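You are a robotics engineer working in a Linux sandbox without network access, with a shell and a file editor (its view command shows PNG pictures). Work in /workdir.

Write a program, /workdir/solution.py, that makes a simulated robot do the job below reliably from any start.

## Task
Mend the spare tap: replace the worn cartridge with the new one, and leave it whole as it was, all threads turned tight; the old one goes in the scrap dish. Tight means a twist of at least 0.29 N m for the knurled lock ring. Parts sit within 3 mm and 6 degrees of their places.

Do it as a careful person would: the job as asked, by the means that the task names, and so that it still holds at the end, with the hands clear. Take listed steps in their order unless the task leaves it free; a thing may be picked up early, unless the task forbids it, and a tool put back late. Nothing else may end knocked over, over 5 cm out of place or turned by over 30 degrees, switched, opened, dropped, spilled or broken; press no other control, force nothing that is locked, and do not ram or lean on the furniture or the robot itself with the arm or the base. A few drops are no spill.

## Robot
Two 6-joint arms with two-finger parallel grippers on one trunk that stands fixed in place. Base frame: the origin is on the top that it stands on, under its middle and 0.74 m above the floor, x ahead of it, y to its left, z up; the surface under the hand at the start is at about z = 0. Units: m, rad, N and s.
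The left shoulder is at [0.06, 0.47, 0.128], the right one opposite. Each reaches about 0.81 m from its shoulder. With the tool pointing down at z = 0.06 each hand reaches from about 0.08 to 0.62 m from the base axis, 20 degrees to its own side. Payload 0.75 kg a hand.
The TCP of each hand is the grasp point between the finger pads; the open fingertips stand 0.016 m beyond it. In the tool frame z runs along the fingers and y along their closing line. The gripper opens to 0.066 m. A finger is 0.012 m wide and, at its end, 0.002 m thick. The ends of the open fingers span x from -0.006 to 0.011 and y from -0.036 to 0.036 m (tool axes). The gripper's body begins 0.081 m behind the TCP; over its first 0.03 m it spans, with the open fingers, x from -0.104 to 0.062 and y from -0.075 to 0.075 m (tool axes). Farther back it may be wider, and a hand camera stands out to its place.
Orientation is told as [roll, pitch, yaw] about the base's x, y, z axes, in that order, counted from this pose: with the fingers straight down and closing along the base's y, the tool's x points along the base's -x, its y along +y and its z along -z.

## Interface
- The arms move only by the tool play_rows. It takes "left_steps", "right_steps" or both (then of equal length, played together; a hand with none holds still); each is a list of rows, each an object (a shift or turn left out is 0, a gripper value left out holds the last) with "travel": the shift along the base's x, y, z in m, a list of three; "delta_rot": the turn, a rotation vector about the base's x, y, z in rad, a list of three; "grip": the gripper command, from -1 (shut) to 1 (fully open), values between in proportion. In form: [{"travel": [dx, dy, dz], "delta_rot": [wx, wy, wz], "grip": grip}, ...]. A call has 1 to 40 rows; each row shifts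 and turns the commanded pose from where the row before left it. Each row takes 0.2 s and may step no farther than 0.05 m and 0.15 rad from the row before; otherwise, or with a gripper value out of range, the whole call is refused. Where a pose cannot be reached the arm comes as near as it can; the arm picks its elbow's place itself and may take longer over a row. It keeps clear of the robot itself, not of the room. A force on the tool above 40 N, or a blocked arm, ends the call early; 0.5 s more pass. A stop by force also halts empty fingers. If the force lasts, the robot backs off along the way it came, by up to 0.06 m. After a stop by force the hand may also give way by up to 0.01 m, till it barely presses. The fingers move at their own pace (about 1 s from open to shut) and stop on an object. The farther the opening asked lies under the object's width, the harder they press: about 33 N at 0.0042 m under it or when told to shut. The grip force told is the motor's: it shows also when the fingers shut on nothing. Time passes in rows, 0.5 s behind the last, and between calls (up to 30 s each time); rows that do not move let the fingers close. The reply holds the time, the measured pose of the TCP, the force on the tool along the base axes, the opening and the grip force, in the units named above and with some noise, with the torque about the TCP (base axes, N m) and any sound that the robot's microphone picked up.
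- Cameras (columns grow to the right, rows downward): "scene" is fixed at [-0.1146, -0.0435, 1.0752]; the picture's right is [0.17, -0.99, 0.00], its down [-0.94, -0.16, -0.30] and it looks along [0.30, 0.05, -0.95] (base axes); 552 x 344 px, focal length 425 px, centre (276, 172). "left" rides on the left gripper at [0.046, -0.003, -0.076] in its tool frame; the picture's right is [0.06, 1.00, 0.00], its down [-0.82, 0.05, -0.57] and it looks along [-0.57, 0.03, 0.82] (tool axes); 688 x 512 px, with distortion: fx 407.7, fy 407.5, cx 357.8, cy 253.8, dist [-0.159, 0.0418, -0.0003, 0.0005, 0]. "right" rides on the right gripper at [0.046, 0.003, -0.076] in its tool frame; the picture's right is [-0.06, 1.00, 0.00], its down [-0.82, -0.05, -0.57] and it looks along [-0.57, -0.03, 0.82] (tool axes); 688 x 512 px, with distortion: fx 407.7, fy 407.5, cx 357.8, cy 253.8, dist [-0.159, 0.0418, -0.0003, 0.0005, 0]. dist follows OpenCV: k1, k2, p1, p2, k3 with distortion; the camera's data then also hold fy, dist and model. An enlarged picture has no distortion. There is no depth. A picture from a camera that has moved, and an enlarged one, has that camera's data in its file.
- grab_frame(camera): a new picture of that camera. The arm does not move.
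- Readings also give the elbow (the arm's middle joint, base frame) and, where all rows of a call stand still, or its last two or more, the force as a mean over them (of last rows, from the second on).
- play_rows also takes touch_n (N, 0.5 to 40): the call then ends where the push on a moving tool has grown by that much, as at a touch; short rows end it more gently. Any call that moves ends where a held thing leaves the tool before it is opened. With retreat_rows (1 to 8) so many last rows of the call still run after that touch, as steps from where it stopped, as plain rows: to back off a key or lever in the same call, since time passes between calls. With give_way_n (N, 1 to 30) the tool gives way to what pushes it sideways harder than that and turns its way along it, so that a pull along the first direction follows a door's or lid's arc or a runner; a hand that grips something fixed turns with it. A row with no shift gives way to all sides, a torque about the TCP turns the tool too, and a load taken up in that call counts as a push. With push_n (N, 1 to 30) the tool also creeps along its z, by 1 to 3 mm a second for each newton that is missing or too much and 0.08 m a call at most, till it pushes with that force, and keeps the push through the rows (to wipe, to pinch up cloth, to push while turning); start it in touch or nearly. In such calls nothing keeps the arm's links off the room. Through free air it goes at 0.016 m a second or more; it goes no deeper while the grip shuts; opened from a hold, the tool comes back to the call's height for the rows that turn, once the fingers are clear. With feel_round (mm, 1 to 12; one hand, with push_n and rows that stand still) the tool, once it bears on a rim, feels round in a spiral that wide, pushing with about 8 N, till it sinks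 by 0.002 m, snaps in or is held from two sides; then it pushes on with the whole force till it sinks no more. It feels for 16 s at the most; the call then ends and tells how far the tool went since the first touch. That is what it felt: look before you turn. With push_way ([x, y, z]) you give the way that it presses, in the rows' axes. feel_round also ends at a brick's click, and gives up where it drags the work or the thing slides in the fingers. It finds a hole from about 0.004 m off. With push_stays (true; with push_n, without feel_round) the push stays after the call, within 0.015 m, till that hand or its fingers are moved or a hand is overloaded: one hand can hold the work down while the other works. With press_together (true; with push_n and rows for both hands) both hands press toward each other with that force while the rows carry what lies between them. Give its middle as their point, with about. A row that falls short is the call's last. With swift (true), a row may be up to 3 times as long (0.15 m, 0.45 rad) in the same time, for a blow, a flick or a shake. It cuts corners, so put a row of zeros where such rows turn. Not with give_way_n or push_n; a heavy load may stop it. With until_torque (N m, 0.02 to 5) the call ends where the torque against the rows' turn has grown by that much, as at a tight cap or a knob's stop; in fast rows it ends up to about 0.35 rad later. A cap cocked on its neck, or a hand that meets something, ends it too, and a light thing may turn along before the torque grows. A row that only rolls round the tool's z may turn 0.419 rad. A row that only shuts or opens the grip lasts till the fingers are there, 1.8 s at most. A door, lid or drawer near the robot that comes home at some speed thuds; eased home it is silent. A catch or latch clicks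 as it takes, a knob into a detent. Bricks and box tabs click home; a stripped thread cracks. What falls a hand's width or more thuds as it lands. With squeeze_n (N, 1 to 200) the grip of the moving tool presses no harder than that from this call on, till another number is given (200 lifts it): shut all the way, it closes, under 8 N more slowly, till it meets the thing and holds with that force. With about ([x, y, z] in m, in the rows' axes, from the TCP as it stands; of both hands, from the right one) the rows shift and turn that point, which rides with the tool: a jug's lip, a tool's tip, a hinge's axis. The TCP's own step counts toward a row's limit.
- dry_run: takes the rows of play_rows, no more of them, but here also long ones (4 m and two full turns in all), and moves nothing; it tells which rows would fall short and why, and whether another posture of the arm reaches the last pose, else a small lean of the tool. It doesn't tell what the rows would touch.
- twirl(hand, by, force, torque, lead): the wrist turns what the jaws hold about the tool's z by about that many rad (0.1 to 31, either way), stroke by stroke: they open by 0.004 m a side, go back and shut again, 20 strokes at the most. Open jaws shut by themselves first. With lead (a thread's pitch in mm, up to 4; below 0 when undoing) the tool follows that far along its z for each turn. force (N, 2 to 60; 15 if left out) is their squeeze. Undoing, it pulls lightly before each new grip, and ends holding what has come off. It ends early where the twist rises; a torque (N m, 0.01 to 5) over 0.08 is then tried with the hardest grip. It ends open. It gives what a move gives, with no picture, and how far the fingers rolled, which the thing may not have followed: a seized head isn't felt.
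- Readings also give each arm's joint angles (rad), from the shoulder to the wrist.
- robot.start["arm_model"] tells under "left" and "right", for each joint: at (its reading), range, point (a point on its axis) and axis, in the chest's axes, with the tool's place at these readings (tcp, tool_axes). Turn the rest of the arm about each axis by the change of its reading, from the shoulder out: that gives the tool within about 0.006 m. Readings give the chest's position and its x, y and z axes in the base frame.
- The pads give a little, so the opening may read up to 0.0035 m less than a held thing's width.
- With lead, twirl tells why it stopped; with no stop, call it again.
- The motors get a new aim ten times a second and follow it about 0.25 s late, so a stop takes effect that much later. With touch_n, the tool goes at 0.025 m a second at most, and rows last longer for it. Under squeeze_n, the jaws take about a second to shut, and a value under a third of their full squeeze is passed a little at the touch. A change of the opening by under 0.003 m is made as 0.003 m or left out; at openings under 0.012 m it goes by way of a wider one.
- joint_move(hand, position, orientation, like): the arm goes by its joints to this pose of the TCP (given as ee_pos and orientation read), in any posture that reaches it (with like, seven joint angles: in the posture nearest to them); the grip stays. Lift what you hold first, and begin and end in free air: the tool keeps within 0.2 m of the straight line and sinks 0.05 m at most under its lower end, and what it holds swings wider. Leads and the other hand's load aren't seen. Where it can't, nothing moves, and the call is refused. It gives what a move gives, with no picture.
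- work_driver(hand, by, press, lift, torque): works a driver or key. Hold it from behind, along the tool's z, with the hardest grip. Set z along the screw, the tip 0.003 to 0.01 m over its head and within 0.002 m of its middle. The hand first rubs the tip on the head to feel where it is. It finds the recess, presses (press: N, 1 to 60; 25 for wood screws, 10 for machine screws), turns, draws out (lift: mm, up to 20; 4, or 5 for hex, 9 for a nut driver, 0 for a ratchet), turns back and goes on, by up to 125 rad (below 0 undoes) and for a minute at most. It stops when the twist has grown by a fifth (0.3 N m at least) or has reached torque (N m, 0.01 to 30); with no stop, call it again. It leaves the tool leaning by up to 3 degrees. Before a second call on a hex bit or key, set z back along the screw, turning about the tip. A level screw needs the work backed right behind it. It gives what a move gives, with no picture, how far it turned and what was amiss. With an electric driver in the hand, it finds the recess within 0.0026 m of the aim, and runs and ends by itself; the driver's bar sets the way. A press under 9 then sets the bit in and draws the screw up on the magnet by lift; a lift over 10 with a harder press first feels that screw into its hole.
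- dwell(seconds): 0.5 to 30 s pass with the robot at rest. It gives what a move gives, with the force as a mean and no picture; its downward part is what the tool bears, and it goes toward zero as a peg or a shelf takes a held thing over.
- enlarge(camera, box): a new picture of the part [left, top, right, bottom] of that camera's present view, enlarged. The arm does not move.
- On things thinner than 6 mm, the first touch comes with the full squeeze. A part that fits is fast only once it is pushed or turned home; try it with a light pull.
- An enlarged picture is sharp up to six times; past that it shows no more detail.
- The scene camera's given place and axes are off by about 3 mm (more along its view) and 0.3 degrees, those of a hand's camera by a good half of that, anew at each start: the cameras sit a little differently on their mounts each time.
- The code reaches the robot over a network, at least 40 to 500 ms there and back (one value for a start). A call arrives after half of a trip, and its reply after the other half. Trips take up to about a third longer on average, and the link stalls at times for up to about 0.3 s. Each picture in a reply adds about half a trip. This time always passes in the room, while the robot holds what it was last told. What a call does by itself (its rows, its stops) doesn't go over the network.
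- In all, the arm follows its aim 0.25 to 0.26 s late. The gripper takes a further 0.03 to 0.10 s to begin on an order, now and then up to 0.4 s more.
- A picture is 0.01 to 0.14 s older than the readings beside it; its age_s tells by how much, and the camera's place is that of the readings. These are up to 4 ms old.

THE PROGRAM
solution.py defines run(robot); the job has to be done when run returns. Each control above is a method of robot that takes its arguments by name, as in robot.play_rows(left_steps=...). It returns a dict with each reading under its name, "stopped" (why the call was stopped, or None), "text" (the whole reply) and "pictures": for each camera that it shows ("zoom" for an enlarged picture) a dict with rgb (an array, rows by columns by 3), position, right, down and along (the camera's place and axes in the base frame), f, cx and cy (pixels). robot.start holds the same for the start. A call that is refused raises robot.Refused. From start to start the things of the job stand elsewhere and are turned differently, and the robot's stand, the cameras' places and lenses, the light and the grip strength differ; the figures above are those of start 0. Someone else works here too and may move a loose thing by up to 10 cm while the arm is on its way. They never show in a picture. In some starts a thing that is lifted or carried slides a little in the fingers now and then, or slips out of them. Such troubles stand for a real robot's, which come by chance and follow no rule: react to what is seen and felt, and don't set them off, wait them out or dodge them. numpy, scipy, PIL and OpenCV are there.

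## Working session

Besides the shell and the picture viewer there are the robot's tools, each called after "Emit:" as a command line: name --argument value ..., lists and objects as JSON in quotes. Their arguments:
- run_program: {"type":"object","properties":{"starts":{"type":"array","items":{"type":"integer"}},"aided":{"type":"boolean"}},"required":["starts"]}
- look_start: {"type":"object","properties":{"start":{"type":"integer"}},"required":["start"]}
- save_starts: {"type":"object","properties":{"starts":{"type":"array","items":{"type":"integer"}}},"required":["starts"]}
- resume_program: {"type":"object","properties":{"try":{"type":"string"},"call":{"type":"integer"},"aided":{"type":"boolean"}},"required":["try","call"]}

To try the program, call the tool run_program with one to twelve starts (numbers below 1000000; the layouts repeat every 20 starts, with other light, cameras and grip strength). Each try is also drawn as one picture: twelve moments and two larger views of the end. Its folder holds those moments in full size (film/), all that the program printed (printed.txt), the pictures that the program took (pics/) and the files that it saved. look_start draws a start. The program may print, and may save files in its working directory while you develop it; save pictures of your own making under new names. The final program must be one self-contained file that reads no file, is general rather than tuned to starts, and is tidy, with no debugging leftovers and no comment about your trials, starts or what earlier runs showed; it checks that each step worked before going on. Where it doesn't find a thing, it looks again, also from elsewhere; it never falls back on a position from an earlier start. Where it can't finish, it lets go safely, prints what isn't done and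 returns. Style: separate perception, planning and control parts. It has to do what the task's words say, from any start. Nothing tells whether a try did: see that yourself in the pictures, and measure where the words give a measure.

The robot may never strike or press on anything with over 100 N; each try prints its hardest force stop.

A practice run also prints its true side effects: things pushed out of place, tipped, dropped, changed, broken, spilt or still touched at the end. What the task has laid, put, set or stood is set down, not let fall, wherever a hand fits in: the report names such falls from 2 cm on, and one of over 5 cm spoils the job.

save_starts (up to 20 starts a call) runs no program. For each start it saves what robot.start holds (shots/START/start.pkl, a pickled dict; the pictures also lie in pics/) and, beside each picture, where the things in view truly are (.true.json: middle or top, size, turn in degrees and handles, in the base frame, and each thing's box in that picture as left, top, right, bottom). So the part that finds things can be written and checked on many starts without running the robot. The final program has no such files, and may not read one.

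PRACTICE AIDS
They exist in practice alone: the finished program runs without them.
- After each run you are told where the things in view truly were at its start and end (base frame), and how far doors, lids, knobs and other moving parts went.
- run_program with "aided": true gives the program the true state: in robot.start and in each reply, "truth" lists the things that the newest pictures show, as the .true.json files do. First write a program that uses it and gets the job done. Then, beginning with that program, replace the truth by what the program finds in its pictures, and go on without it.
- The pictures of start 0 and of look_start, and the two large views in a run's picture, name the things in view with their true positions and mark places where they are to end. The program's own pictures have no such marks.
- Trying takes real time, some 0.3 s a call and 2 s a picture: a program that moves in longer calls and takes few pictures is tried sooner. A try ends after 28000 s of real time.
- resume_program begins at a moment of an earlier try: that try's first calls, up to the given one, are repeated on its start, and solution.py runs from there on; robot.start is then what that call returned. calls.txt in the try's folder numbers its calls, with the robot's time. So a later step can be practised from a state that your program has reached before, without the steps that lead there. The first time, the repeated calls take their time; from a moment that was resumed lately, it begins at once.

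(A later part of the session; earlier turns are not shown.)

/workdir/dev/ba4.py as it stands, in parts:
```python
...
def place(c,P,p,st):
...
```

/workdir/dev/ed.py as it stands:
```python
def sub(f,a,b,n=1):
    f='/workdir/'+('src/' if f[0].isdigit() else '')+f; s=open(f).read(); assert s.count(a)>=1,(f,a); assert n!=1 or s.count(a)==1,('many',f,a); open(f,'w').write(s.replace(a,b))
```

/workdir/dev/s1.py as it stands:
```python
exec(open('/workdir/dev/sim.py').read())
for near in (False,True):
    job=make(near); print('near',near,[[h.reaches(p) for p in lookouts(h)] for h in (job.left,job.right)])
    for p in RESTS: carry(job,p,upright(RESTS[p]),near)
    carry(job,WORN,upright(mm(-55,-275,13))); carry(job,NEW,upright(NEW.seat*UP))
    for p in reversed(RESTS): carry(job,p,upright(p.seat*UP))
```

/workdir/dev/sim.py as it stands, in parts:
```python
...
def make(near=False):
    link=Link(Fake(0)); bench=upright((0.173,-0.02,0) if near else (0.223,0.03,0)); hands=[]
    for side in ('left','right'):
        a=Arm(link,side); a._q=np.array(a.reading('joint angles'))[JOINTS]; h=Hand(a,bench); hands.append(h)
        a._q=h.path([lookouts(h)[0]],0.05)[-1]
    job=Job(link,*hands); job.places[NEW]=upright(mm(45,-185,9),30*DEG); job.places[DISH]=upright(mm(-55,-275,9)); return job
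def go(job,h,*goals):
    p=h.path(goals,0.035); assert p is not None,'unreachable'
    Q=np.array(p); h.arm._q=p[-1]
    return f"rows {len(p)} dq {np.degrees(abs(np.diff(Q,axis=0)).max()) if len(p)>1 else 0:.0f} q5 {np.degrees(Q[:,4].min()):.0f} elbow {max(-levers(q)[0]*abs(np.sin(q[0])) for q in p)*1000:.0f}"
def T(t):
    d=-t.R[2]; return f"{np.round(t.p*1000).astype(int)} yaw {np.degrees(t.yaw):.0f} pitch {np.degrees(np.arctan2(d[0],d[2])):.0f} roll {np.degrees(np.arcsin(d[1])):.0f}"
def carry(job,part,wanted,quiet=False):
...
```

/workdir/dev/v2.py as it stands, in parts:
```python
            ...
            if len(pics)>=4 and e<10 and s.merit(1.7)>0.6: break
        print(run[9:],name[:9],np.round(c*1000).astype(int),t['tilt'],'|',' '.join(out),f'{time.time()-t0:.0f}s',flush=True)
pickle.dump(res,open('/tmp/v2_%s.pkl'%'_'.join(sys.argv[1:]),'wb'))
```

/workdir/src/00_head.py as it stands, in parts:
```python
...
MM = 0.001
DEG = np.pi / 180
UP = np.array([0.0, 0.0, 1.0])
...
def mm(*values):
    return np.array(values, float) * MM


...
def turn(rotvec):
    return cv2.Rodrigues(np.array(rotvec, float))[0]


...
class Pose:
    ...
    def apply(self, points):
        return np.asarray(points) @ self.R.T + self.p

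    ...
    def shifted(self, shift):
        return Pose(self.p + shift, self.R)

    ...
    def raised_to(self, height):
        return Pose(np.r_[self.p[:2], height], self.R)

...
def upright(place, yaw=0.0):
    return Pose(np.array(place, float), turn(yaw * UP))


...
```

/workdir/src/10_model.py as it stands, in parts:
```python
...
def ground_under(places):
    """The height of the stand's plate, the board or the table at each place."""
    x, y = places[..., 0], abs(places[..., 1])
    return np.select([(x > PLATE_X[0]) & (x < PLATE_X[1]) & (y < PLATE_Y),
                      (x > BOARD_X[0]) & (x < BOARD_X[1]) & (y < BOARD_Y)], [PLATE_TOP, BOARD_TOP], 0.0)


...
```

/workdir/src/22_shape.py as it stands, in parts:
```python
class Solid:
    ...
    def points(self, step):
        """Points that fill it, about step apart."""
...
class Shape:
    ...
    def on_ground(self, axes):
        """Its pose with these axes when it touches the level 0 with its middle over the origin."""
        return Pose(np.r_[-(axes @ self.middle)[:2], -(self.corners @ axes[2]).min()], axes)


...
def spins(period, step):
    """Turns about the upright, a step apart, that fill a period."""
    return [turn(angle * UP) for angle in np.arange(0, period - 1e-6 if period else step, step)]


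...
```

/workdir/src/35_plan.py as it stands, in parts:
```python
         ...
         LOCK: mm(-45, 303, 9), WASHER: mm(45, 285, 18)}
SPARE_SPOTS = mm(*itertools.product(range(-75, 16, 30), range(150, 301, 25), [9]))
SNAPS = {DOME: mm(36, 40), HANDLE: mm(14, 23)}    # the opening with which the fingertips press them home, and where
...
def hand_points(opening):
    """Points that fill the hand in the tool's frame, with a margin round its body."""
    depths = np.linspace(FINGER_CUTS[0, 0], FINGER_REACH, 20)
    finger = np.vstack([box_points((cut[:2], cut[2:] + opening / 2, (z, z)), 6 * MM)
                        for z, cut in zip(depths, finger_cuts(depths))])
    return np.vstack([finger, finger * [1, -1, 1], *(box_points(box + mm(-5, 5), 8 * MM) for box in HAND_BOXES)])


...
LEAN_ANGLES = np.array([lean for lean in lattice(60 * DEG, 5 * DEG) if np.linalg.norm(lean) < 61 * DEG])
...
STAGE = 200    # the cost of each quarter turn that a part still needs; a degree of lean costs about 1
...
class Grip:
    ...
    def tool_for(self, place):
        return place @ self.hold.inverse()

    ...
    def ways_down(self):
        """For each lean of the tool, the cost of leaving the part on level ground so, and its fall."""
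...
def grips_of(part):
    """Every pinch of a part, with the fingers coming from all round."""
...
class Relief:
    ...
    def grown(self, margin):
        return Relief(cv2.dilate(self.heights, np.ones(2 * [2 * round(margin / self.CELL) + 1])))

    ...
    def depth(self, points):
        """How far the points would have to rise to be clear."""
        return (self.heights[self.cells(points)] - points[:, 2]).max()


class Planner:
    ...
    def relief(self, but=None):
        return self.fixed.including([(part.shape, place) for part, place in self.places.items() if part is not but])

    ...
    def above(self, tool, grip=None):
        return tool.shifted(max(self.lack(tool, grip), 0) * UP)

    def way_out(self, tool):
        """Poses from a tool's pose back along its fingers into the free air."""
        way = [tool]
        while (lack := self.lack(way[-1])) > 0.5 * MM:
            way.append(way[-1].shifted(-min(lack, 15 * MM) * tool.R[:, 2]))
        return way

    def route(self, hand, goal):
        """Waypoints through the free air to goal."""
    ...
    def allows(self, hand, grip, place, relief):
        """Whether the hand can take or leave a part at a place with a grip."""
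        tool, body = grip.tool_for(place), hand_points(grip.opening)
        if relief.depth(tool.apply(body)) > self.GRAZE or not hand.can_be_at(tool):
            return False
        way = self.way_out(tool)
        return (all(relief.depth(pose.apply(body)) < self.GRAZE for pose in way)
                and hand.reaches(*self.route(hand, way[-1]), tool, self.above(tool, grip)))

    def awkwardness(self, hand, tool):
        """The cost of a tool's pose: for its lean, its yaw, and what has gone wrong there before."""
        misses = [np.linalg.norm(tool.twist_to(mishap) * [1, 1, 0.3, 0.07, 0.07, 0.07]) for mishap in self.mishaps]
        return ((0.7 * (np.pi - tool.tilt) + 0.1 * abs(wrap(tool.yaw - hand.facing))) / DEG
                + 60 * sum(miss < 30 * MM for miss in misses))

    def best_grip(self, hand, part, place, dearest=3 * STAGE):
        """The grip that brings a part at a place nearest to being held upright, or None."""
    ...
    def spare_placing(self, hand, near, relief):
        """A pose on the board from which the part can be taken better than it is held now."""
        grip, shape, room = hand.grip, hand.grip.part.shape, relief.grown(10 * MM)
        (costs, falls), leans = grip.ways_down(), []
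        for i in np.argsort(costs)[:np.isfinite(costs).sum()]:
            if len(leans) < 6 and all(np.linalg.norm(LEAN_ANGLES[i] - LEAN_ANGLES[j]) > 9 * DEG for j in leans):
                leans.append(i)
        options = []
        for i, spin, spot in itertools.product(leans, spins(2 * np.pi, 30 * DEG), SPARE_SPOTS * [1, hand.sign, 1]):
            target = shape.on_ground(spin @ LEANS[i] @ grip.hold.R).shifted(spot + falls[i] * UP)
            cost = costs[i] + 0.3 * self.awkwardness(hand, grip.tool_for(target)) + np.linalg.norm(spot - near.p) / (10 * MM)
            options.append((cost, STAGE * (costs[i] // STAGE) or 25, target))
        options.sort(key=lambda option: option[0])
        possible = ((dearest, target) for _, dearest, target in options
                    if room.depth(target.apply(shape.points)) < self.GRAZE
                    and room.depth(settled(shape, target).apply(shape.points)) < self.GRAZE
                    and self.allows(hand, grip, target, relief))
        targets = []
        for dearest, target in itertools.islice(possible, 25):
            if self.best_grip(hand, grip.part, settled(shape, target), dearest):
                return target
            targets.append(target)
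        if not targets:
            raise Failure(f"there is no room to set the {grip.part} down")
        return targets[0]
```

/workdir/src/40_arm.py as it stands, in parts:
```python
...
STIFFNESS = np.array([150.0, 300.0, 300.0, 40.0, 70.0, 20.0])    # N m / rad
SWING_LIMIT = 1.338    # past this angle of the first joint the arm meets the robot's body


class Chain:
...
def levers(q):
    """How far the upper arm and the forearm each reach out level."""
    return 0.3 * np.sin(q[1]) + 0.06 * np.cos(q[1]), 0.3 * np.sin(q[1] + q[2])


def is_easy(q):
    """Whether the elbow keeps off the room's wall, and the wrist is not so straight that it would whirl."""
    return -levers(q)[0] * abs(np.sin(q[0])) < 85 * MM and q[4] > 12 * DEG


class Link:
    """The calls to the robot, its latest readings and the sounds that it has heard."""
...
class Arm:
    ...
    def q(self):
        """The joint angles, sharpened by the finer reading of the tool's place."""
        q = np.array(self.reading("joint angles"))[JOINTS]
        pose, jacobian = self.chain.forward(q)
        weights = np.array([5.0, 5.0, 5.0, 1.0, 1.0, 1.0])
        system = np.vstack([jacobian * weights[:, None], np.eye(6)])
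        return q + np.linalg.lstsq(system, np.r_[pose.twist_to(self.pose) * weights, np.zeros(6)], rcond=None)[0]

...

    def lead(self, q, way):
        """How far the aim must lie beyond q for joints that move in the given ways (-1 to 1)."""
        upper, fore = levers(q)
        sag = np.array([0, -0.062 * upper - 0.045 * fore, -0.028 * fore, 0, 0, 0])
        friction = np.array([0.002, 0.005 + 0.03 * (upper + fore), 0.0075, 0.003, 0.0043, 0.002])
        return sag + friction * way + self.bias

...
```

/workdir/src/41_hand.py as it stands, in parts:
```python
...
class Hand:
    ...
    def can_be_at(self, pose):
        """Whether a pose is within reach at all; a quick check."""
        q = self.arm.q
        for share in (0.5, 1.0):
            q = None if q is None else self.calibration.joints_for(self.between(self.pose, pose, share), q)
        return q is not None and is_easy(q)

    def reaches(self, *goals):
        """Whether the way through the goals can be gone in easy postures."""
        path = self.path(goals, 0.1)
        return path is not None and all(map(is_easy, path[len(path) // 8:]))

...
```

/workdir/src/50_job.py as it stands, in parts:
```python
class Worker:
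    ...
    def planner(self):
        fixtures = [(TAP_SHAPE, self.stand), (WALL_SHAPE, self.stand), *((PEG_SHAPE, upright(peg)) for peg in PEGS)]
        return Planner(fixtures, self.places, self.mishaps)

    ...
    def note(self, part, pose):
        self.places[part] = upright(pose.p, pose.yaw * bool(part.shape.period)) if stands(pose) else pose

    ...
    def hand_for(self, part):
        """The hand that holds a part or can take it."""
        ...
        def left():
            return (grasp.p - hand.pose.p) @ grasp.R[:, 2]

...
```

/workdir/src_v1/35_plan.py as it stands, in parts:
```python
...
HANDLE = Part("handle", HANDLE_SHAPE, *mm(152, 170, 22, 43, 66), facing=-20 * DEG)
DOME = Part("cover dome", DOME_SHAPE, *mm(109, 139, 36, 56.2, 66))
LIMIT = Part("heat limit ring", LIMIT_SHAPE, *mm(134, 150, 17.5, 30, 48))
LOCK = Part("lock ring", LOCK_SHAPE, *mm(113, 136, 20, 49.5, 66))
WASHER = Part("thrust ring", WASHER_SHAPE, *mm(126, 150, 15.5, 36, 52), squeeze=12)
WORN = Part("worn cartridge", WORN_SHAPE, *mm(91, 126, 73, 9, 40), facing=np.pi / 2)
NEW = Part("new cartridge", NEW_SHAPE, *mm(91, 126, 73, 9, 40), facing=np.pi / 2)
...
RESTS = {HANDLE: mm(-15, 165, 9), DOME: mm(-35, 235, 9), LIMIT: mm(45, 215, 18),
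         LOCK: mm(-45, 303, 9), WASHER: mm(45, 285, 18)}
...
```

View /workdir/start0/pics/000_scene.png

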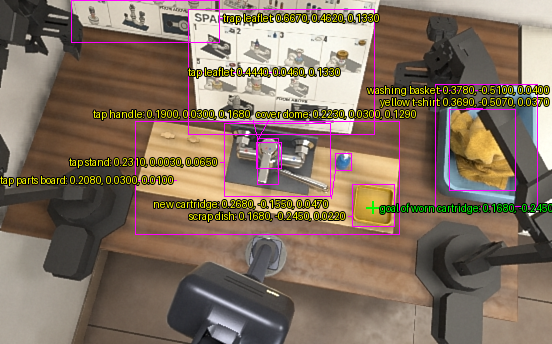

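```bash
cd /workdir; cat > dev/s2.py <<'EOF'
exec(open('/workdir/dev/sim.py').read())
job=make(False)
for p in RESTS: carry(job,p,upright(RESTS[p]),True)
h=job.right; pl=job.planner(); place=job.places[WORN]; relief=pl.relief(but=WORN)
for g in grips_of(WORN):
    if g.oddness<20:
        down = g.hold.R @ -place.R[2]
        if down[2]>0.95:
            tool=g.tool_for(place); body=hand_points(g.opening); way=pl.way_out(tool)
            path=h.path([*pl.route(h, way[-1]), tool, pl.above(tool, g)],0.1)
            print(T(tool),round(g.cost),round(pl.awkwardness(h,tool)),relief.depth(tool.apply(body))*1000,h.can_be_at(tool),path is not None and all(map(is_easy,path)),pl.above(tool,g).p[2])
EOF
OMP_NUM_THREADS=1 python3 dev/s2.py; ls runs | tail -20
```

```text
[  0   0 164] yaw 90 pitch -0 roll -0 0 0 -28.500003695487997 True False 0.24770000684261323
[  0   2 164] yaw 90 pitch -10 roll -0 5 7 -28.085404891401712 False False 0.2475632766197231
033_start8
034_start16
035_start11
035_start13
035_start14
035_start16
035_start17
035_start40
035_start42
035_start43
035_start44
035_start45
035_start46
035_start9
036_start0
037_start0
037_start11
037_start2
037_start5
037_start7Traceback (most recent call last):
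  File "/workdir/dev/s2.py", line 11, in <module>
    print(T(tool),round(g.cost),round(pl.awkwardness(h,tool)),relief.depth(tool.apply(body))*1000,h.can_be_at(tool),path is not None and all(map(is_easy,path)),pl.above(tool,g).p[2])
                  ~~~~~^^^^^^^^
OverflowError: cannot convert float infinity to integer
```

```bash
cd /workdir; cat > /tmp/e.py <<'EOF'
exec(open('/workdir/dev/ed.py').read())
sub('35_plan.py',"hand.reaches(*self.route(hand, way[-1]), tool, self.above(tool, grip)))","hand.reaches(*self.route(hand, way[-1]), tool, tool.raised_to(way[-1].p[2])))")
sub('40_arm.py','''def is_easy(q):
    """Whether the elbow keeps off the room's wall, and the wrist is not so straight that it would whirl."""
    return -levers(q)[0] * abs(np.sin(q[0])) < 85 * MM and q[4] > 12 * DEG


''','')
sub('40_arm.py','''    def lead(self, q, way):''','''    def is_easy(self, q):
        """Whether the elbow keeps off the room's wall, and the wrist is not so straight that it would whirl."""
        elbow = self.chain.points[1, 1] + levers(q)[0] * np.sin(q[0])
        return elbow < ELBOW_LIMIT and q[4] > 12 * DEG

    def lead(self, q, way):''')
sub('40_arm.py','''the robot's body
''','''the robot's body
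ELBOW_LIMIT = 0.555    # farther to the robot's left than this an elbow may meet the wall
''')
sub('41_hand.py','and is_easy(q)','and self.arm.is_easy(q)')
sub('41_hand.py','map(is_easy,','map(self.arm.is_easy,')
EOF
python3 /tmp/e.py; OMP_NUM_THREADS=1 python3 dev/s1.py 2>&1 | grep -v "^  l pick\|^    put \[  0"; python3 - <<'EOF'
exec(open('/workdir/dev/sim.py').read())
j=make(); print(j.left.arm.chain.points,j.right.arm.chain.points, j.left.arm.chain.limits)
EOF
```

```text
near False [[True, True, True, True, True, True], [True, True, True, True, True, True]]
  r pick handle w43 cost 0 at [  0   0 174] yaw -20 pitch -0 roll -0 hover 200 2 rows 21 dq 11 q5 82 elbow 20 1.3s
Traceback (most recent call last):
  File "/workdir/dev/s1.py", line 4, in <module>
    for p in RESTS: carry(job,p,upright(RESTS[p]),near)
                    ~~~~~^^^^^^^^^^^^^^^^^^^^^^^^^^^^^^
  File "<string>", line 24, in carry
  File "/workdir/src/35_plan.py", line 290, in placing
    return self.spare_placing(hand, wanted, relief)
           ~~~~~~~~~~~~~~~~~~^^^^^^^^^^^^^^^^^^^^^^
  File "/workdir/src/35_plan.py", line 315, in spare_placing
    raise Failure(f"there is no room to set the {grip.part} down")
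Failure: there is no room to set the handle down
[[0.06 0.47 0.08]
 [0.06 0.47 0.13]
 [0.02 0.47 0.43]
 [0.21 0.47 0.49]
 [0.3  0.47 0.53]
 [0.3  0.47 0.42]] [[ 0.06 -0.47  0.08]
 [ 0.06 -0.47  0.13]
 [ 0.09 -0.45  0.43]
 [ 0.24 -0.33  0.48]
 [ 0.32 -0.27  0.5 ]
 [ 0.32 -0.27  0.4 ]] [[-3.05  3.05]
 [-1.82  1.22]
 [ 0.03  3.11]
 [-3.05  3.05]
 [-1.83  2.2 ]
 [-3.05  3.05]]
```

```bash
cd /workdir; cat > dev/s2.py <<'EOF'
exec(open('/workdir/dev/sim.py').read())
job=make(False)
h=job.left; pl=job.planner(); place=job.places[HANDLE]; relief=pl.relief(but=HANDLE)
for g in grips_of(HANDLE):
    if g.oddness<3:
        down = g.hold.R @ -place.R[2]
        if down[2]>0.99:
            tool=g.tool_for(place); body=hand_points(g.opening); way=pl.way_out(tool)
            path=h.path([*pl.route(h, way[-1]), tool, tool.raised_to(way[-1].p[2])],0.1)
            print(T(tool),(g.cost),round(pl.awkwardness(h,tool)),relief.depth(tool.apply(body))*1000,h.can_be_at(tool),path is not None and all(map(h.arm.is_easy,path)))
            print(np.degrees(path))
EOF
OMP_NUM_THREADS=1 python3 dev/s2.py | head -40
```

```text
[  0   0 174] yaw -20 pitch -0 roll -0 1.8188909658772964e-10 7 -11.900000452995274 False False
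[[ 40.14 -22.82 119.8   -0.04  83.05 -41.88]
 [ 46.75 -18.2  115.7   -0.03  82.54 -27.25]
 [ 52.18 -13.14 110.79  -0.02  82.38 -13.8 ]
 [ 56.65  -7.75 105.09  -0.01  82.71  -1.31]
 [ 60.35  -2.09  98.54   0.    83.59  10.41]
 [ 63.44   3.84  91.09   0.01  85.11  21.53]
 [ 66.05  10.14  82.53   0.02  87.36  32.16]
 [ 67.75  15.2   75.2    0.02  89.63  39.87]
 [ 68.45  17.61  71.58   0.02  90.85  43.27]
 [ 68.75  18.72  69.86   0.03  91.44  44.8 ]
 [ 68.91  19.32  68.94   0.03  91.77  45.59]
 [ 68.99  19.65  68.42   0.03  91.95  46.04]
 [ 69.38  21.18  66.12   0.03  92.73  48.02]
 [ 69.55  21.89  65.04   0.03  93.09  48.91]
 [ 69.68  22.47  64.15   0.03  93.4   49.64]
 [ 69.68  22.36  67.09   0.03  90.58  49.64]
 [ 69.68  22.37  68.61   0.03  89.05  49.64]
 [ 69.68  22.39  69.31   0.03  88.33  49.64]
 [ 69.68  22.37  66.58   0.03  91.08  49.64]
 [ 69.68  22.41  65.26   0.03  92.35  49.64]
 [ 69.68  22.44  64.66   0.03  92.93  49.64]
 [ 69.68  22.46  64.38   0.03  93.19  49.64]
 [ 69.68  22.47  64.15   0.03  93.4   49.64]]
[  0   0 174] yaw -5 pitch -0 roll -0 2.2500000001818905 8 -11.900000452995274 False False
[[ 38.84 -23.57 120.45  -0.04  83.16 -43.18]
 [ 44.56 -19.89 117.26  -0.03  82.67 -29.44]
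 [ 49.43 -15.86 113.51  -0.02  82.39 -16.54]
 [ 53.58 -11.58 109.23  -0.01  82.39  -4.37]
 [ 57.12  -7.09 104.4   -0.    82.74   7.18]
 [ 60.15  -2.43  99.     0.01  83.47  18.23]
 [ 62.76   2.42  92.99   0.01  84.63  28.87]
 [ 65.03   7.5   86.27   0.02  86.27  39.15]
 [ 67.01  12.87  78.7    0.03  88.46  49.15]
 [ 68.13  16.5   73.33   0.03  90.19  55.38]
 [ 68.61  18.21  70.73   0.03  91.08  58.15]
 [ 68.82  19.    69.53   0.03  91.5   59.4 ]
 [ 68.95  19.49  68.76   0.03  91.77  60.17]
 [ 68.99  19.65  68.52   0.03  91.86  60.41]
 [ 69.38  21.18  66.16   0.03  92.68  62.74]
```

```bash
cd /workdir; cat > /tmp/e.py <<'EOF'
exec(open('/workdir/dev/ed.py').read())
sub('40_arm.py','''        elbow = self.chain.points[1, 1] + levers(q)[0] * np.sin(q[0])
        return elbow < ELBOW_LIMIT and q[4] > 12 * DEG
''','''        return (self.side == "right" or -levers(q)[0] * np.sin(q[0]) < ELBOW_ROOM) and q[4] > 12 * DEG
''')
sub('40_arm.py','''ELBOW_LIMIT = 0.555    # farther to the robot's left than this an elbow may meet the wall
''','''ELBOW_ROOM = 85 * MM    # how far the left elbow may stand out past its shoulder, toward the room's wall
''')
EOF
python3 /tmp/e.py; OMP_NUM_THREADS=1 python3 dev/s1.py 2>&1 | grep -v "^  l pick\|^    put \[  0"
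```

```text
near False [[True, True, True, True, True, True], [True, True, True, True, True, True]]
    put [-15 165  31] yaw -20 pitch -0 roll -0 hover 80 4 rows 19 dq 9 q5 60 elbow -46 tilt 0->0 fall 0 0.2s
    put [-35 235  45] yaw -90 pitch -0 roll -0 hover 94 2 rows 15 dq 11 q5 62 elbow 20 tilt 0->0 fall 0 0.1s
    put [ 45 215  36] yaw -90 pitch -0 roll -0 hover 75 2 rows 14 dq 10 q5 59 elbow -37 tilt 0->0 fall 9 0.1s
    put [-45 303  29] yaw -90 pitch -0 roll -0 hover 78 2 rows 16 dq 11 q5 61 elbow 62 tilt 0->0 fall 0 0.1s
    put [ 45 285  34] yaw -90 pitch -0 roll -0 hover 74 2 rows 16 dq 10 q5 58 elbow -4 tilt 0->0 fall 9 0.1s
  r pick worn cartridge w9 cost 0 at [  0   0 164] yaw 90 pitch -0 roll -0 hover 191 1 rows 14 dq 11 q5 82 elbow 15 0.4s
    put [ -55 -275   86] yaw 90 pitch -0 roll -0 hover 166 2 rows 15 dq 13 q5 77 elbow 39 tilt 0->0 fall 4 0.1s
  r pick new cartridge w9 cost 0 at [  45 -185   82] yaw 120 pitch -0 roll -0 hover 113 1 rows 9 dq 10 q5 66 elbow -7 0.3s
near True [[True, True, True, True, True, True], [True, True, True, True, True, True]]
  r pick worn cartridge w9 cost 0 at [  0   0 164] yaw 90 pitch -0 roll -0 hover 191 1 rows 14 dq 9 q5 82 elbow 71 0.2s
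    put [ -55 -275   86] yaw 90 pitch -0 roll -0 hover 166 2 rows 15 dq 10 q5 79 elbow 106 tilt 0->0 fall 4 0.1s
  r pick new cartridge w9 cost 0 at [  45 -185   82] yaw 120 pitch -0 roll -0 hover 113 1 rows 9 dq 11 q5 66 elbow 56 0.2s
```

```bash
cd /workdir; cat > dev/s3.py <<'EOF'
exec(open('/workdir/dev/sim.py').read())
name=sys.argv[1]; N=int(sys.argv[2]); quiet=len(sys.argv)<4
part={'handle':HANDLE,'dome':DOME,'lock':LOCK,'limit':LIMIT,'washer':WASHER,'worn':WORN,'new':NEW}[name]
rng=np.random.default_rng(1)
for k in range(N):
    near=k%4==3
    job=make(near); order=list(RESTS)+[WORN,NEW]
    for p in order[:order.index(part)]:
        job.places[p]=upright(RESTS[p]) if p in RESTS else upright(mm(-55,-275,13))
    del job.places[part]
    sgn=-1 if part in(WORN,NEW) else 1
    rel=job.planner().relief()
    while True:
        down=part.shape.downs[rng.integers(len(part.shape.downs))]
        ax=turn(rng.uniform(0,7)*UP)@Rotation.align_vectors([-UP],[down])[0].as_matrix()
        xy=mm(rng.uniform(-110,70),sgn*rng.uniform(40,320),0); xy[2]=ground_under(xy)
        pose=part.shape.on_ground(ax).shifted(xy)
        if rel.depth(pose.apply(part.shape.points))<0.5*MM: break
    if not quiet and str(k) not in sys.argv[3:]: continue
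    job.note(part,pose); t0=time.time(); res='LOOP'
    for i in range(5):
        try:
            h=job.hand_for(part)
            wanted=upright(mm(-55,-275,13)) if part is WORN else upright(part.seat*UP)
            r=carry(job,part,wanted,quiet)
        except (Failure,AssertionError) as e: res='FAIL '+str(e); break
        if r is None: res='NOGRIP'; break
        if r: res='ok'; break
    print(name,k,'near' if near else '',np.round(xy*1000),np.round(down,1),f'yaw {np.degrees(pose.yaw):.0f}',res,i+1,f'{time.time()-t0:.0f}s',flush=True)
EOF
export OMP_NUM_THREADS=1; (timeout 550 python3 dev/s3.py handle 20 > /tmp/h.txt 2>&1 &  (for p in dome lock new; do timeout 180 python3 dev/s3.py $p 14; done) > /tmp/o.txt 2>&1; wait); cat /tmp/h.txt /tmp/o.txt
```

```text
handle 0  [-84. 306.   9.] [-0.1  0.9  0.3] yaw -126 ok 2 10s
handle 1  [-34. 272.   9.] [-0.1 -0.9  0.3] yaw -88 ok 2 1s
handle 2  [-105.  251.    9.] [-0.1  0.9  0.3] yaw 74 ok 2 6s
handle 3 near [-51. 261.   9.] [-0.1  0.9  0.3] yaw 69 ok 2 7s
handle 4  [-86. 153.   9.] [ 0.  0. -1.] yaw -178 ok 1 0s
handle 5  [-63. 250.   9.] [-0.1  0.9  0.3] yaw -65 ok 2 1s
handle 6  [-109.  221.    9.] [0. 0. 1.] yaw 110 ok 3 3s
handle 7 near [ 51. 158.   9.] [0. 0. 1.] yaw -167 ok 4 4s
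handle 8  [-106.  229.    9.] [ 0.  0. -1.] yaw -124 ok 1 0s
handle 9  [-53. 234.   9.] [0. 0. 1.] yaw 150 ok 3 2s
handle 10  [-91. 217.   9.] [ 0.  0. -1.] yaw 169 ok 1 0s
handle 11 near [  4. 267.   9.] [-0.1  0.9  0.3] yaw -159 FAIL unreachable 1 3s
handle 12  [-75. 319.   9.] [-0.1  0.9  0.3] yaw 71 ok 2 2s
handle 13  [ -6. 312.   9.] [ 0.  0. -1.] yaw 126 ok 1 0s
handle 14  [ 14. 180.   9.] [0. 0. 1.] yaw 8 ok 3 3s
handle 15 near [-83. 310.   9.] [0. 0. 1.] yaw -149 ok 4 6s
handle 16  [-57. 277.   9.] [0. 0. 1.] yaw 161 ok 3 3s
handle 17  [-39. 303.   9.] [0. 0. 1.] yaw 124 ok 3 3s
handle 18  [ 26. 141.   9.] [0. 0. 1.] yaw 36 ok 3 4s
handle 19 near [-41. 147.   9.] [ 0.  0. -1.] yaw -103 ok 1 0s
dome 0  [-84. 306.   9.] [1. 0. 0.] yaw 21 ok 2 7s
  NO GRIP cover dome 19.5s
dome 1  [-34. 272.   9.] [1. 0. 0.] yaw 125 NOGRIP 2 33s
dome 2  [-105.  251.    9.] [ 0.  0. -1.] yaw -140 ok 1 0s
dome 3 near [-51. 261.   9.] [1. 0. 0.] yaw -144 ok 2 1s
dome 4  [-63. 250.   9.] [ 0.  0. -1.] yaw 82 ok 1 0s
dome 5  [-109.  221.    9.] [0. 0. 1.] yaw 110 ok 3 2s
dome 6  [ 51. 158.   9.] [0. 0. 1.] yaw -167 ok 3 2s
dome 7 near [-106.  229.    9.] [ 0.  0. -1.] yaw -124 ok 1 1s
dome 8  [-53. 234.   9.] [0. 0. 1.] yaw 150 ok 3 2s
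dome 9  [-109.  113.    9.] [0. 0. 1.] yaw 159 ok 3 2s
dome 10  [-91. 217.   9.] [ 0.  0. -1.] yaw 169 ok 1 0s
dome 11 near [  4. 267.   9.] [1. 0. 0.] yaw -12 ok 2 2s
dome 12  [-75. 319.   9.] [ 0.  0. -1.] yaw -142 ok 1 2s
dome 13  [-34. 226.   9.] [ 0.  0. -1.] yaw 151 ok 1 0s
lock 0  [-84. 306.   9.] [1. 0. 0.] yaw 21 FAIL there is no room to set the lock ring down 1 2s
lock 1  [-105.  251.    9.] [ 0.  0. -1.] yaw -140 ok 1 0s
lock 2  [  5. 279.   9.] [0. 0. 1.] yaw 25 ok 3 4s
lock 3 near [-109.  221.    9.] [0. 0. 1.] yaw 110 FAIL there is no room to set the lock ring down 1 3s
lock 4  [ 51. 158.   9.] [0. 0. 1.] yaw -167 ok 3 4s
lock 5  [-106.  229.    9.] [ 0.  0. -1.] yaw -124 ok 1 0s
lock 6  [-109.  113.    9.] [0. 0. 1.] yaw 159 ok 3 4s
lock 7 near [-75. 319.   9.] [ 0.  0. -1.] yaw -142 ok 1 2s
lock 8  [ -6. 312.   9.] [ 0.  0. -1.] yaw 126 ok 1 0s
lock 9  [-72.  77.   9.] [1. 0. 0.] yaw -164 ok 2 4s
lock 10  [-83. 310.   9.] [0. 0. 1.] yaw -149 ok 3 4s
lock 11 near [ 41. 149.   9.] [ 0.  0. -1.] yaw 93 ok 1 0s
lock 12  [-39. 303.   9.] [0. 0. 1.] yaw 124 ok 3 4s
lock 13  [-21. 312.   9.] [0. 0. 1.] yaw 7 ok 3 4s
new 0  [ -86. -153.    9.] [ 0.  0. -1.] yaw -178 ok 1 0s
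new 1  [  67. -309.    9.] [ 0.  0. -1.] yaw -165 ok 1 0s
new 2  [  30. -212.    9.] [ 0.  0. -1.] yaw -110 ok 1 0s
new 3 near [  41. -183.    9.] [ 0.  0. -1.] yaw 104 ok 1 0s
new 4  [-76. -63.   9.] [1. 0. 0.] yaw -38 LOOP 5 4s
new 5  [  48. -172.    9.] [ 0.  0. -1.] yaw -15 ok 1 0s
new 6  [  35. -310.    9.] [1. 0. 0.] yaw -104 LOOP 5 3s
new 7 near [  51. -158.    9.] [1. 0. 0.] yaw -167 LOOP 5 3s
new 8  [  49. -225.    9.] [ 0.  0. -1.] yaw -28 ok 1 0s
new 9  [-109. -113.    9.] [1. 0. 0.] yaw 159 LOOP 5 3s
new 10  [  41. -243.    9.] [1. 0. 0.] yaw -125 LOOP 5 3s
new 11 near [  27. -207.    9.] [1. 0. 0.] yaw -43 LOOP 5 3s
new 12  [ -76. -150.    9.] [1. 0. 0.] yaw -66 LOOP 5 3s
new 13  [  41. -149.    9.] [ 0.  0. -1.] yaw 93 ok 1 0s
```

```bash
cd /workdir; export OMP_NUM_THREADS=1; python3 dev/s3.py new 14 6 10; python3 dev/s3.py lock 4 0 3 2;  python3 dev/s3.py handle 12 11 7 6; python3 dev/s3.py dome 2 1
```

```text
  r pick new cartridge w19 cost 87 at [  30 -321   35] yaw 76 pitch 20 roll 15 hover 123 1 rows 9 dq 7 q5 47 elbow 103 0.2s
    put [  15 -187   35] yaw 90 pitch 20 roll -0 hover 123 1 rows 9 dq 6 q5 44 elbow 49 tilt 90->90 fall 0 0.3s
  r pick new cartridge w9 cost 71 at [  17 -205   35] yaw 90 pitch 20 roll -15 hover 118 1 rows 7 dq 4 q5 58 elbow -20 0.2s
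    put [  15 -205   35] yaw 90 pitch 20 roll -0 hover 123 1 rows 7 dq 3 q5 51 elbow -12 tilt 90->90 fall 0 0.3s
  r pick new cartridge w9 cost 71 at [  15 -205   35] yaw 90 pitch 20 roll -0 hover 114 1 rows 1 dq 0 q5 50 elbow 2 0.1s
    put [  15 -205   35] yaw 90 pitch 20 roll -0 hover 123 1 rows 1 dq 0 q5 51 elbow -12 tilt 90->90 fall 0 0.3s
  r pick new cartridge w9 cost 71 at [  15 -205   35] yaw 90 pitch 20 roll -0 hover 114 1 rows 1 dq 0 q5 50 elbow 2 0.1s
    put [  15 -205   35] yaw 90 pitch 20 roll -0 hover 123 1 rows 1 dq 0 q5 51 elbow -12 tilt 90->90 fall 0 0.3s
  r pick new cartridge w9 cost 71 at [  15 -205   35] yaw 90 pitch 20 roll -0 hover 114 1 rows 1 dq 0 q5 50 elbow 2 0.1s
    put [  15 -205   35] yaw 90 pitch 20 roll -0 hover 123 1 rows 1 dq 0 q5 51 elbow -12 tilt 90->90 fall 0 0.3s
new 6  [  35. -310.    9.] [1. 0. 0.] yaw -104 LOOP 5 3s
  r pick new cartridge w9 cost 71 at [  24 -268   35] yaw 55 pitch 20 roll -0 hover 114 1 rows 11 dq 7 q5 46 elbow 54 0.2s
    put [  15 -205   35] yaw 90 pitch 20 roll -0 hover 123 1 rows 9 dq 9 q5 47 elbow 25 tilt 90->90 fall 0 0.3s
  r pick new cartridge w9 cost 71 at [  15 -205   35] yaw 90 pitch 20 roll -0 hover 114 1 rows 1 dq 0 q5 50 elbow 2 0.2s
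    put [  15 -205   35] yaw 90 pitch 20 roll -0 hover 123 1 rows 1 dq 0 q5 51 elbow -12 tilt 90->90 fall 0 0.3s
  r pick new cartridge w9 cost 71 at [  15 -205   35] yaw 90 pitch 20 roll -0 hover 114 1 rows 1 dq 0 q5 50 elbow 2 0.2s
    put [  15 -205   35] yaw 90 pitch 20 roll -0 hover 123 1 rows 1 dq 0 q5 51 elbow -12 tilt 90->90 fall 0 0.3s
  r pick new cartridge w9 cost 71 at [  15 -205   35] yaw 90 pitch 20 roll -0 hover 114 1 rows 1 dq 0 q5 50 elbow 2 0.1s
    put [  15 -205   35] yaw 90 pitch 20 roll -0 hover 123 1 rows 1 dq 0 q5 51 elbow -12 tilt 90->90 fall 0 0.3s
  r pick new cartridge w9 cost 71 at [  15 -205   35] yaw 90 pitch 20 roll -0 hover 114 1 rows 1 dq 0 q5 50 elbow 2 0.1s
    put [  15 -205   35] yaw 90 pitch 20 roll -0 hover 123 1 rows 1 dq 0 q5 51 elbow -12 tilt 90->90 fall 0 0.3s
new 10  [  41. -243.    9.] [1. 0. 0.] yaw -125 LOOP 5 3s
  l pick lock ring w50 cost 40 at [-82 306  44] yaw 21 pitch -10 roll -0 hover 86 1 rows 20 dq 9 q5 68 elbow 70 0.2s
lock 0  [-84. 306.   9.] [1. 0. 0.] yaw 21 FAIL there is no room to set the lock ring down 1 2s
  l pick lock ring w50 cost 230 at [  3 275  27] yaw -125 pitch -30 roll -0 hover 73 1 rows 13 dq 5 q5 73 elbow 43 0.2s
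    put [-15 307  39] yaw -90 pitch 60 roll -0 hover 88 3 rows 26 dq 8 q5 59 elbow 33 tilt 90->90 fall -0 0.5s
  l pick lock ring w50 cost 40 at [-15 298  44] yaw -90 pitch -10 roll -0 hover 86 2 rows 16 dq 18 q5 58 elbow 50 0.2s
    put [-75 308  33] yaw -90 pitch 60 roll 0 hover 83 2 rows 16 dq 16 q5 58 elbow 68 tilt 20->0 fall 0 0.9s
  l pick lock ring w50 cost 0 at [-75 300  29] yaw 165 pitch -0 roll -0 hover 74 1 rows 25 dq 7 q5 61 elbow 83 1.4s
    put [  0   0 133] yaw -90 pitch -0 roll -0 hover 195 2 rows 20 dq 10 q5 63 elbow 69 tilt 0->0 fall 104 0.1s
lock 2  [  5. 279.   9.] [0. 0. 1.] yaw 25 ok 3 4s
  l pick lock ring w50 cost 230 at [-104  222   27] yaw 20 pitch -30 roll -0 hover 73 1 rows 22 dq 9 q5 62 elbow 64 0.3s
lock 3 near [-109.  221.    9.] [0. 0. 1.] yaw 110 FAIL there is no room to set the lock ring down 1 3s
  l pick handle w43 cost 233 at [-106  219   36] yaw 145 pitch 20 roll 0 hover 76 1 rows 23 dq 6 q5 73 elbow 53 0.2s
    put [-13 185  43] yaw 47 pitch -43 roll 41 hover 92 2 rows 49 dq 8 q5 53 elbow 15 tilt 110->107 fall 0 0.7s
  l pick handle w43 cost 86 at [-16 182  44] yaw -120 pitch -18 roll -21 hover 95 4 rows 42 dq 5 q5 61 elbow 4 0.5s
    put [-21 161  38] yaw -64 pitch 55 roll 9 hover 87 2 rows 25 dq 30 q5 15 elbow 43 tilt 35->0 fall 0 0.5s
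  l pick handle w43 cost 0 at [-15 150  31] yaw 153 pitch -0 roll -0 hover 84 2 rows 32 dq 12 q5 29 elbow 58 0.2s
    put [  0   0 174] yaw -20 pitch -0 roll -0 hover 197 4 rows 34 dq 8 q5 64 elbow -51 tilt 0->0 fall 143 0.2s
handle 6  [-109.  221.    9.] [0. 0. 1.] yaw 110 ok 3 3s
  l pick handle w43 cost 268 at [ 51 158  37] yaw -117 pitch 0 roll 0 hover 95 1 rows 10 dq 6 q5 66 elbow 45 0.2s
    put [-45 150  37] yaw -90 pitch -0 roll 0 hover 86 3 rows 11 dq 13 q5 63 elbow -78 tilt 180->180 fall 0 1.2s
  l pick handle w43 cost 233 at [-44 153  36] yaw -105 pitch 20 roll 0 hover 76 1 rows 9 dq 7 q5 40 elbow -24 0.2s
    put [-13 185  43] yaw 47 pitch -43 roll 41 hover 92 4 rows 41 dq 14 q5 40 elbow 38 tilt 110->107 fall 0 0.6s
  l pick handle w6 cost 99 at [ 16 156  35] yaw -33 pitch 10 roll -15 hover 98 3 rows 28 dq 6 q5 58 elbow 32 0.3s
    put [ 21 152  42] yaw -11 pitch 22 roll 54 hover 97 4 rows 23 dq 48 q5 11 elbow 27 tilt 37->0 fall 3 0.3s
  l pick handle w43 cost 0 at [-15 150  31] yaw 154 pitch -0 roll -0 hover 84 2 rows 39 dq 12 q5 27 elbow 61 0.3s
    put [  0   0 174] yaw -20 pitch -0 roll -0 hover 197 4 rows 34 dq 8 q5 65 elbow -80 tilt 0->0 fall 143 0.2s
handle 7 near [ 51. 158.   9.] [0. 0. 1.] yaw -167 ok 4 4s
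  l pick handle w43 cost 59 at [  7 263  42] yaw 79 pitch -38 roll -21 hover 119 4 rows 39 dq 8 q5 79 elbow 65 0.4s
handle 11 near [  4. 267.   9.] [-0.1  0.9  0.3] yaw -159 FAIL unreachable 1 3s
  l pick cover dome w56 cost 43 at [-38 281  47] yaw -55 pitch 20 roll 15 hover 103 1 rows 12 dq 4 q5 61 elbow 51 0.3s
    put [-75 220  50] yaw -90 pitch -50 roll -0 hover 99 3 rows 22 dq 5 q5 57 elbow 61 tilt 20->0 fall 0 0.5s
  NO GRIP cover dome 20.7s
dome 1  [-34. 272.   9.] [1. 0. 0.] yaw 125 NOGRIP 2 34s
```

```bash
cd /workdir; cat > dev/s2.py <<'EOF'
exec(open('/workdir/dev/sim.py').read())
job=make(False)
for p in RESTS: job.places[p]=upright(RESTS[p])
job.places[WORN]=upright(mm(-55,-275,13))
part=NEW; ax=turn(-125*DEG*UP)@Rotation.align_vectors([-UP],[part.shape.downs[1]])[0].as_matrix()
job.note(part,part.shape.on_ground(ax).shifted(mm(41,-243,9)))
h=job.right; pl=job.planner(); place=job.places[part]; g=pl.best_grip(h,part,place); tool=g.tool_for(place); go(job,h,*pl.route(h,pl.way_out(tool)[-1]))
h.grip=g; del job.places[part]; pl=job.planner(); relief=pl.relief(); room=relief.grown(10*MM); shape=part.shape
costs,falls=g.ways_down()
for i in np.argsort(costs)[:3]:
    print(np.degrees(LEAN_ANGLES[i]),costs[i],falls[i])
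i=np.argmin(costs)
for spin in spins(2*np.pi,30*DEG):
    s=''
    for spot in SPARE_SPOTS*[1,-1,1]:
        target=shape.on_ground(spin@LEANS[i]@g.hold.R).shifted(spot+falls[i]*UP); tool=g.tool_for(target); body=hand_points(g.opening)
        if room.depth(target.apply(shape.points))>pl.GRAZE: s+='r'
        elif relief.depth(tool.apply(body))>pl.GRAZE: s+='b'
        elif not h.can_be_at(tool): s+='c'
        elif not pl.allows(h,g,target,relief): s+='a'
        else: s+='O'
    print(T(tool),s)
EOF
OMP_NUM_THREADS=1 python3 dev/s2.py
```

```text
[ 0. 60.  0.] 57.777777779583204 0.0
[ 5. 60.  0.] 61.90336842081828 0.0
[-5. 60.  0.] 61.90336842081828 0.0
[  18 -300   80] yaw 0 pitch -60 roll 0 rrrrrrrrrrrrrrrrrrrrrbbbrrrr
[  18 -298   80] yaw 30 pitch -60 roll 0 rrrrrrrrrrrrrrrrrrrrrbbbrrrr
[  17 -297   80] yaw 60 pitch -60 roll 0 rrrrrrrrrrrrrrrrrrrrrbbbrrrr
[  15 -297   80] yaw 90 pitch -60 roll 0 rrarrrrrrrrrrrrrrrrrrrbbrrrr
[  13 -297   80] yaw 120 pitch -60 roll 0 rrrrrrrrrrrrrrrrrrrrrrbbrrrr
[  12 -298   80] yaw 150 pitch -60 roll 0 rrrrrrrrrrrrrrrrrrrrrrccrrrr
[  12 -300   80] yaw 180 pitch -60 roll 0 rrrrrrrrrrrrrrrrrrrrrrccrrrr
[  12 -302   80] yaw -150 pitch -60 roll 0 rrrrrrrrrrrrrrrrrrrrrrbbrrrr
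[  13 -303   80] yaw -120 pitch -60 roll 0 rrrrrrrrrrrrrrrrrrrrrrbbrrrr
[  15 -303   80] yaw -90 pitch -60 roll 0 rrrrrrrrrrrrrrrrrrrrrbbbrrrr
[  17 -303   80] yaw -60 pitch -60 roll 0 rrrrrrrrrrrrrrrrrrrrrbbarrrr
[  18 -302   80] yaw -30 pitch -60 roll 0 rrrrrrrrrrrrrrrrrrrrrbbbrrrr
```

```bash
cd /workdir; cat > /tmp/e.py <<'EOF'
exec(open('/workdir/dev/ed.py').read())
sub('35_plan.py',"SPARE_SPOTS = mm(*itertools.product(range(-75, 16, 30), range(150, 301, 25), [9]))","SPARE_SPOTS = mm(*itertools.product(range(-80, 56, 27), range(150, 301, 25), [9]))")
sub('35_plan.py','''            if len(leans) < 6 and all(np.linalg.norm(LEAN_ANGLES[i] - LEAN_ANGLES[j]) > 9 * DEG for j in leans):
''','''            alike = [j for j in leans if costs[j] // STAGE == costs[i] // STAGE]
            if len(alike) < 4 and all(np.linalg.norm(LEAN_ANGLES[i] - LEAN_ANGLES[j]) > 9 * DEG for j in alike):
''')
EOF
python3 /tmp/e.py; export OMP_NUM_THREADS=1; (timeout 550 python3 dev/s3.py new 30 > /tmp/h.txt 2>&1 &  (for p in dome lock; do timeout 250 python3 dev/s3.py $p 30; done) > /tmp/o.txt 2>&1; wait); cat /tmp/h.txt /tmp/o.txt | grep -v "ok 1 "
```

```text
new 4  [-76. -63.   9.] [1. 0. 0.] yaw -38 LOOP 5 6s
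new 6  [  35. -310.    9.] [1. 0. 0.] yaw -104 LOOP 5 5s
new 7 near [  51. -158.    9.] [1. 0. 0.] yaw -167 LOOP 5 5s
new 9  [-109. -113.    9.] [1. 0. 0.] yaw 159 LOOP 5 4s
new 10  [  41. -243.    9.] [1. 0. 0.] yaw -125 LOOP 5 5s
new 11 near [  27. -207.    9.] [1. 0. 0.] yaw -43 LOOP 5 4s
new 12  [ -76. -150.    9.] [1. 0. 0.] yaw -66 LOOP 5 4s
new 14  [  15. -186.    9.] [1. 0. 0.] yaw -109 LOOP 5 5s
  NO GRIP new cartridge 0.2s
new 15 near [  26. -141.    9.] [1. 0. 0.] yaw 36 NOGRIP 1 0s
new 16  [  25. -164.    9.] [1. 0. 0.] yaw 114 LOOP 5 3s
new 17  [-107. -125.    9.] [1. 0. 0.] yaw 3 ok 2 1s
new 18  [-105. -165.    9.] [1. 0. 0.] yaw -55 LOOP 5 5s
new 19 near [ -87. -102.    9.] [ 0.  0. -1.] yaw -169 ok 2 2s
new 20  [  22. -209.    9.] [1. 0. 0.] yaw -15 LOOP 5 5s
new 23 near [  62. -307.    9.] [1. 0. 0.] yaw -179 LOOP 5 4s
new 29  [-89. -72.   9.] [1. 0. 0.] yaw -110 LOOP 5 5s
dome 0  [-84. 306.   9.] [1. 0. 0.] yaw 21 ok 2 13s
dome 1  [-34. 272.   9.] [1. 0. 0.] yaw 125 ok 2 1s
dome 3 near [-51. 261.   9.] [1. 0. 0.] yaw -144 ok 2 2s
dome 5  [-109.  221.    9.] [0. 0. 1.] yaw 110 ok 3 2s
dome 6  [ 51. 158.   9.] [0. 0. 1.] yaw -167 ok 3 2s
dome 8  [-53. 234.   9.] [0. 0. 1.] yaw 150 ok 3 2s
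dome 9  [-109.  113.    9.] [0. 0. 1.] yaw 159 ok 3 2s
dome 11 near [  4. 267.   9.] [1. 0. 0.] yaw -12 ok 2 2s
dome 15 near [-83. 310.   9.] [0. 0. 1.] yaw -149 ok 3 2s
dome 16  [-57. 277.   9.] [0. 0. 1.] yaw 161 ok 3 2s
dome 18  [-39. 303.   9.] [0. 0. 1.] yaw 124 ok 3 2s
dome 19 near [-21. 312.   9.] [0. 0. 1.] yaw 7 ok 3 2s
dome 21  [-87. 102.   9.] [1. 0. 0.] yaw -169 ok 3 3s
dome 22  [-40. 262.   9.] [1. 0. 0.] yaw -135 ok 2 1s
dome 23 near [-13. 257.   9.] [1. 0. 0.] yaw 26 ok 2 2s
dome 24  [-92. 247.   9.] [1. 0. 0.] yaw 116 ok 2 2s
dome 25  [-95. 101.   9.] [1. 0. 0.] yaw 8 ok 2 1s
dome 26  [-95. 300.   9.] [1. 0. 0.] yaw 168 ok 2 3s
dome 27 near [-89.  72.   9.] [0. 0. 1.] yaw -110 ok 4 7s
dome 28  [-98. 310.   9.] [0. 0. 1.] yaw 10 ok 3 2s
dome 29  [-47. 251.   9.] [1. 0. 0.] yaw 20 ok 2 3s
lock 0  [-84. 306.   9.] [1. 0. 0.] yaw 21 ok 3 9s
lock 2  [  5. 279.   9.] [0. 0. 1.] yaw 25 ok 3 7s
lock 3 near [-109.  221.    9.] [0. 0. 1.] yaw 110 ok 4 7s
lock 4  [ 51. 158.   9.] [0. 0. 1.] yaw -167 ok 3 8s
lock 6  [-109.  113.    9.] [0. 0. 1.] yaw 159 ok 3 7s
lock 9  [-72.  77.   9.] [1. 0. 0.] yaw -164 ok 2 7s
lock 10  [-83. 310.   9.] [0. 0. 1.] yaw -149 ok 3 9s
lock 12  [-39. 303.   9.] [0. 0. 1.] yaw 124 ok 3 7s
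lock 13  [-21. 312.   9.] [0. 0. 1.] yaw 7 ok 3 7s
lock 14  [-107.  125.    9.] [0. 0. 1.] yaw 3 ok 4 12s
lock 15 near [-87. 102.   9.] [1. 0. 0.] yaw -169 ok 3 4s
lock 16  [-95. 101.   9.] [1. 0. 0.] yaw 8 ok 3 9s
lock 17  [-95. 300.   9.] [1. 0. 0.] yaw 168 ok 2 7s
lock 18  [-89.  72.   9.] [0. 0. 1.] yaw -110 ok 4 9s
lock 19 near [-98. 310.   9.] [0. 0. 1.] yaw 10 ok 3 5s
lock 20  [-80. 118.   9.] [1. 0. 0.] yaw 26 ok 3 8s
lock 21  [ 64. 168.   9.] [1. 0. 0.] yaw -129 ok 2 7s
lock 22  [-44.  56.  16.] [0. 0. 1.] yaw 1 ok 4 8s
lock 23 near [-102.   59.    9.] [0. 0. 1.] yaw -103 ok 4 7s
lock 24  [-103.  273.    9.] [1. 0. 0.] yaw -160 ok 2 7s
lock 25  [-88. 310.   9.] [0. 0. 1.] yaw 172 ok 3 9s
lock 27 near [-72. 318.   9.] [1. 0. 0.] yaw 37 ok 3 4s
lock 28  [-82. 117.   9.] [0. 0. 1.] yaw -146 ok 4 11s
lock 29  [-39.  78.  16.] [1. 0. 0.] yaw 42 ok 2 4s
```

```bash
cd /workdir; OMP_NUM_THREADS=1 python3 dev/s2.py; sed -i 's/^i=np.argmin(costs)/i=np.argmin(costs); print(T(tool), g.width, g.hold.p)/' dev/s2.py;  OMP_NUM_THREADS=1 python3 dev/s2.py | sed -n 4p
```

```text
[ 0. 60.  0.] 57.777777779583204 0.0
[ 5. 60.  0.] 61.90336842081828 0.0
[-5. 60.  0.] 61.90336842081828 0.0
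[  58 -300   80] yaw 0 pitch -60 roll 0 rrrrrrrrrrrrrrrrrrrrrrrbrrrrbbbbbbbbbbbbbb
[  58 -298   80] yaw 30 pitch -60 roll 0 rrrrrrrrrrrrrrrrrrrrrrrbrrrrbbbbbbbbbbbbbb
[  57 -297   80] yaw 60 pitch -60 roll 0 rrrrrrrrrrrrrrrrrrrrrrrbrrrrbbbbbbbbbbbbbb
[  55 -297   80] yaw 90 pitch -60 roll 0 rrarrrrrrrrrrrrrrrrrrrrbrrrrbbbbbbabbbbbbb
[  53 -297   80] yaw 120 pitch -60 roll 0 crrrrrrrrrrrrrrrrrrrrrrrrrrrbbbbbbbbbbbbbb
[  52 -298   80] yaw 150 pitch -60 roll 0 ccrrrrrrrrrrrrrrrrrrrrrcrrrrbccccbbbccbbbb
[  52 -300   80] yaw 180 pitch -60 roll 0 ccrrrrrrrrrrrrrrrrrrrrrrrrrrcccrrrrccbbbbb
[  52 -302   80] yaw -150 pitch -60 roll 0 ccrrrrrrrrrrrrrrrrrrrrrrrrrrbbbbbbabbbbbba
[  53 -303   80] yaw -120 pitch -60 roll 0 rcrrrrrrrrrrrrrrrrrrrrrrrrrrbbbccbbbbbccbb
[  55 -303   80] yaw -90 pitch -60 roll 0 rrrrrrrrrrrrrrrrrrrrrrrrrrrraabbbbbbbbbbbb
[  57 -303   80] yaw -60 pitch -60 roll 0 rrrrrrrrrrrrrrrrrrrrrrrrrrrrbbbbbbbbbbbbbb
[  58 -302   80] yaw -30 pitch -60 roll 0 rrrrrrrrrrrrrrrrrrrrrrrrrrrrbbbbbbbbbbbbbb
[  24 -267   35] yaw 55 pitch 20 roll -0 0.009000000000000001 [-0.06  0.    0.03]
```

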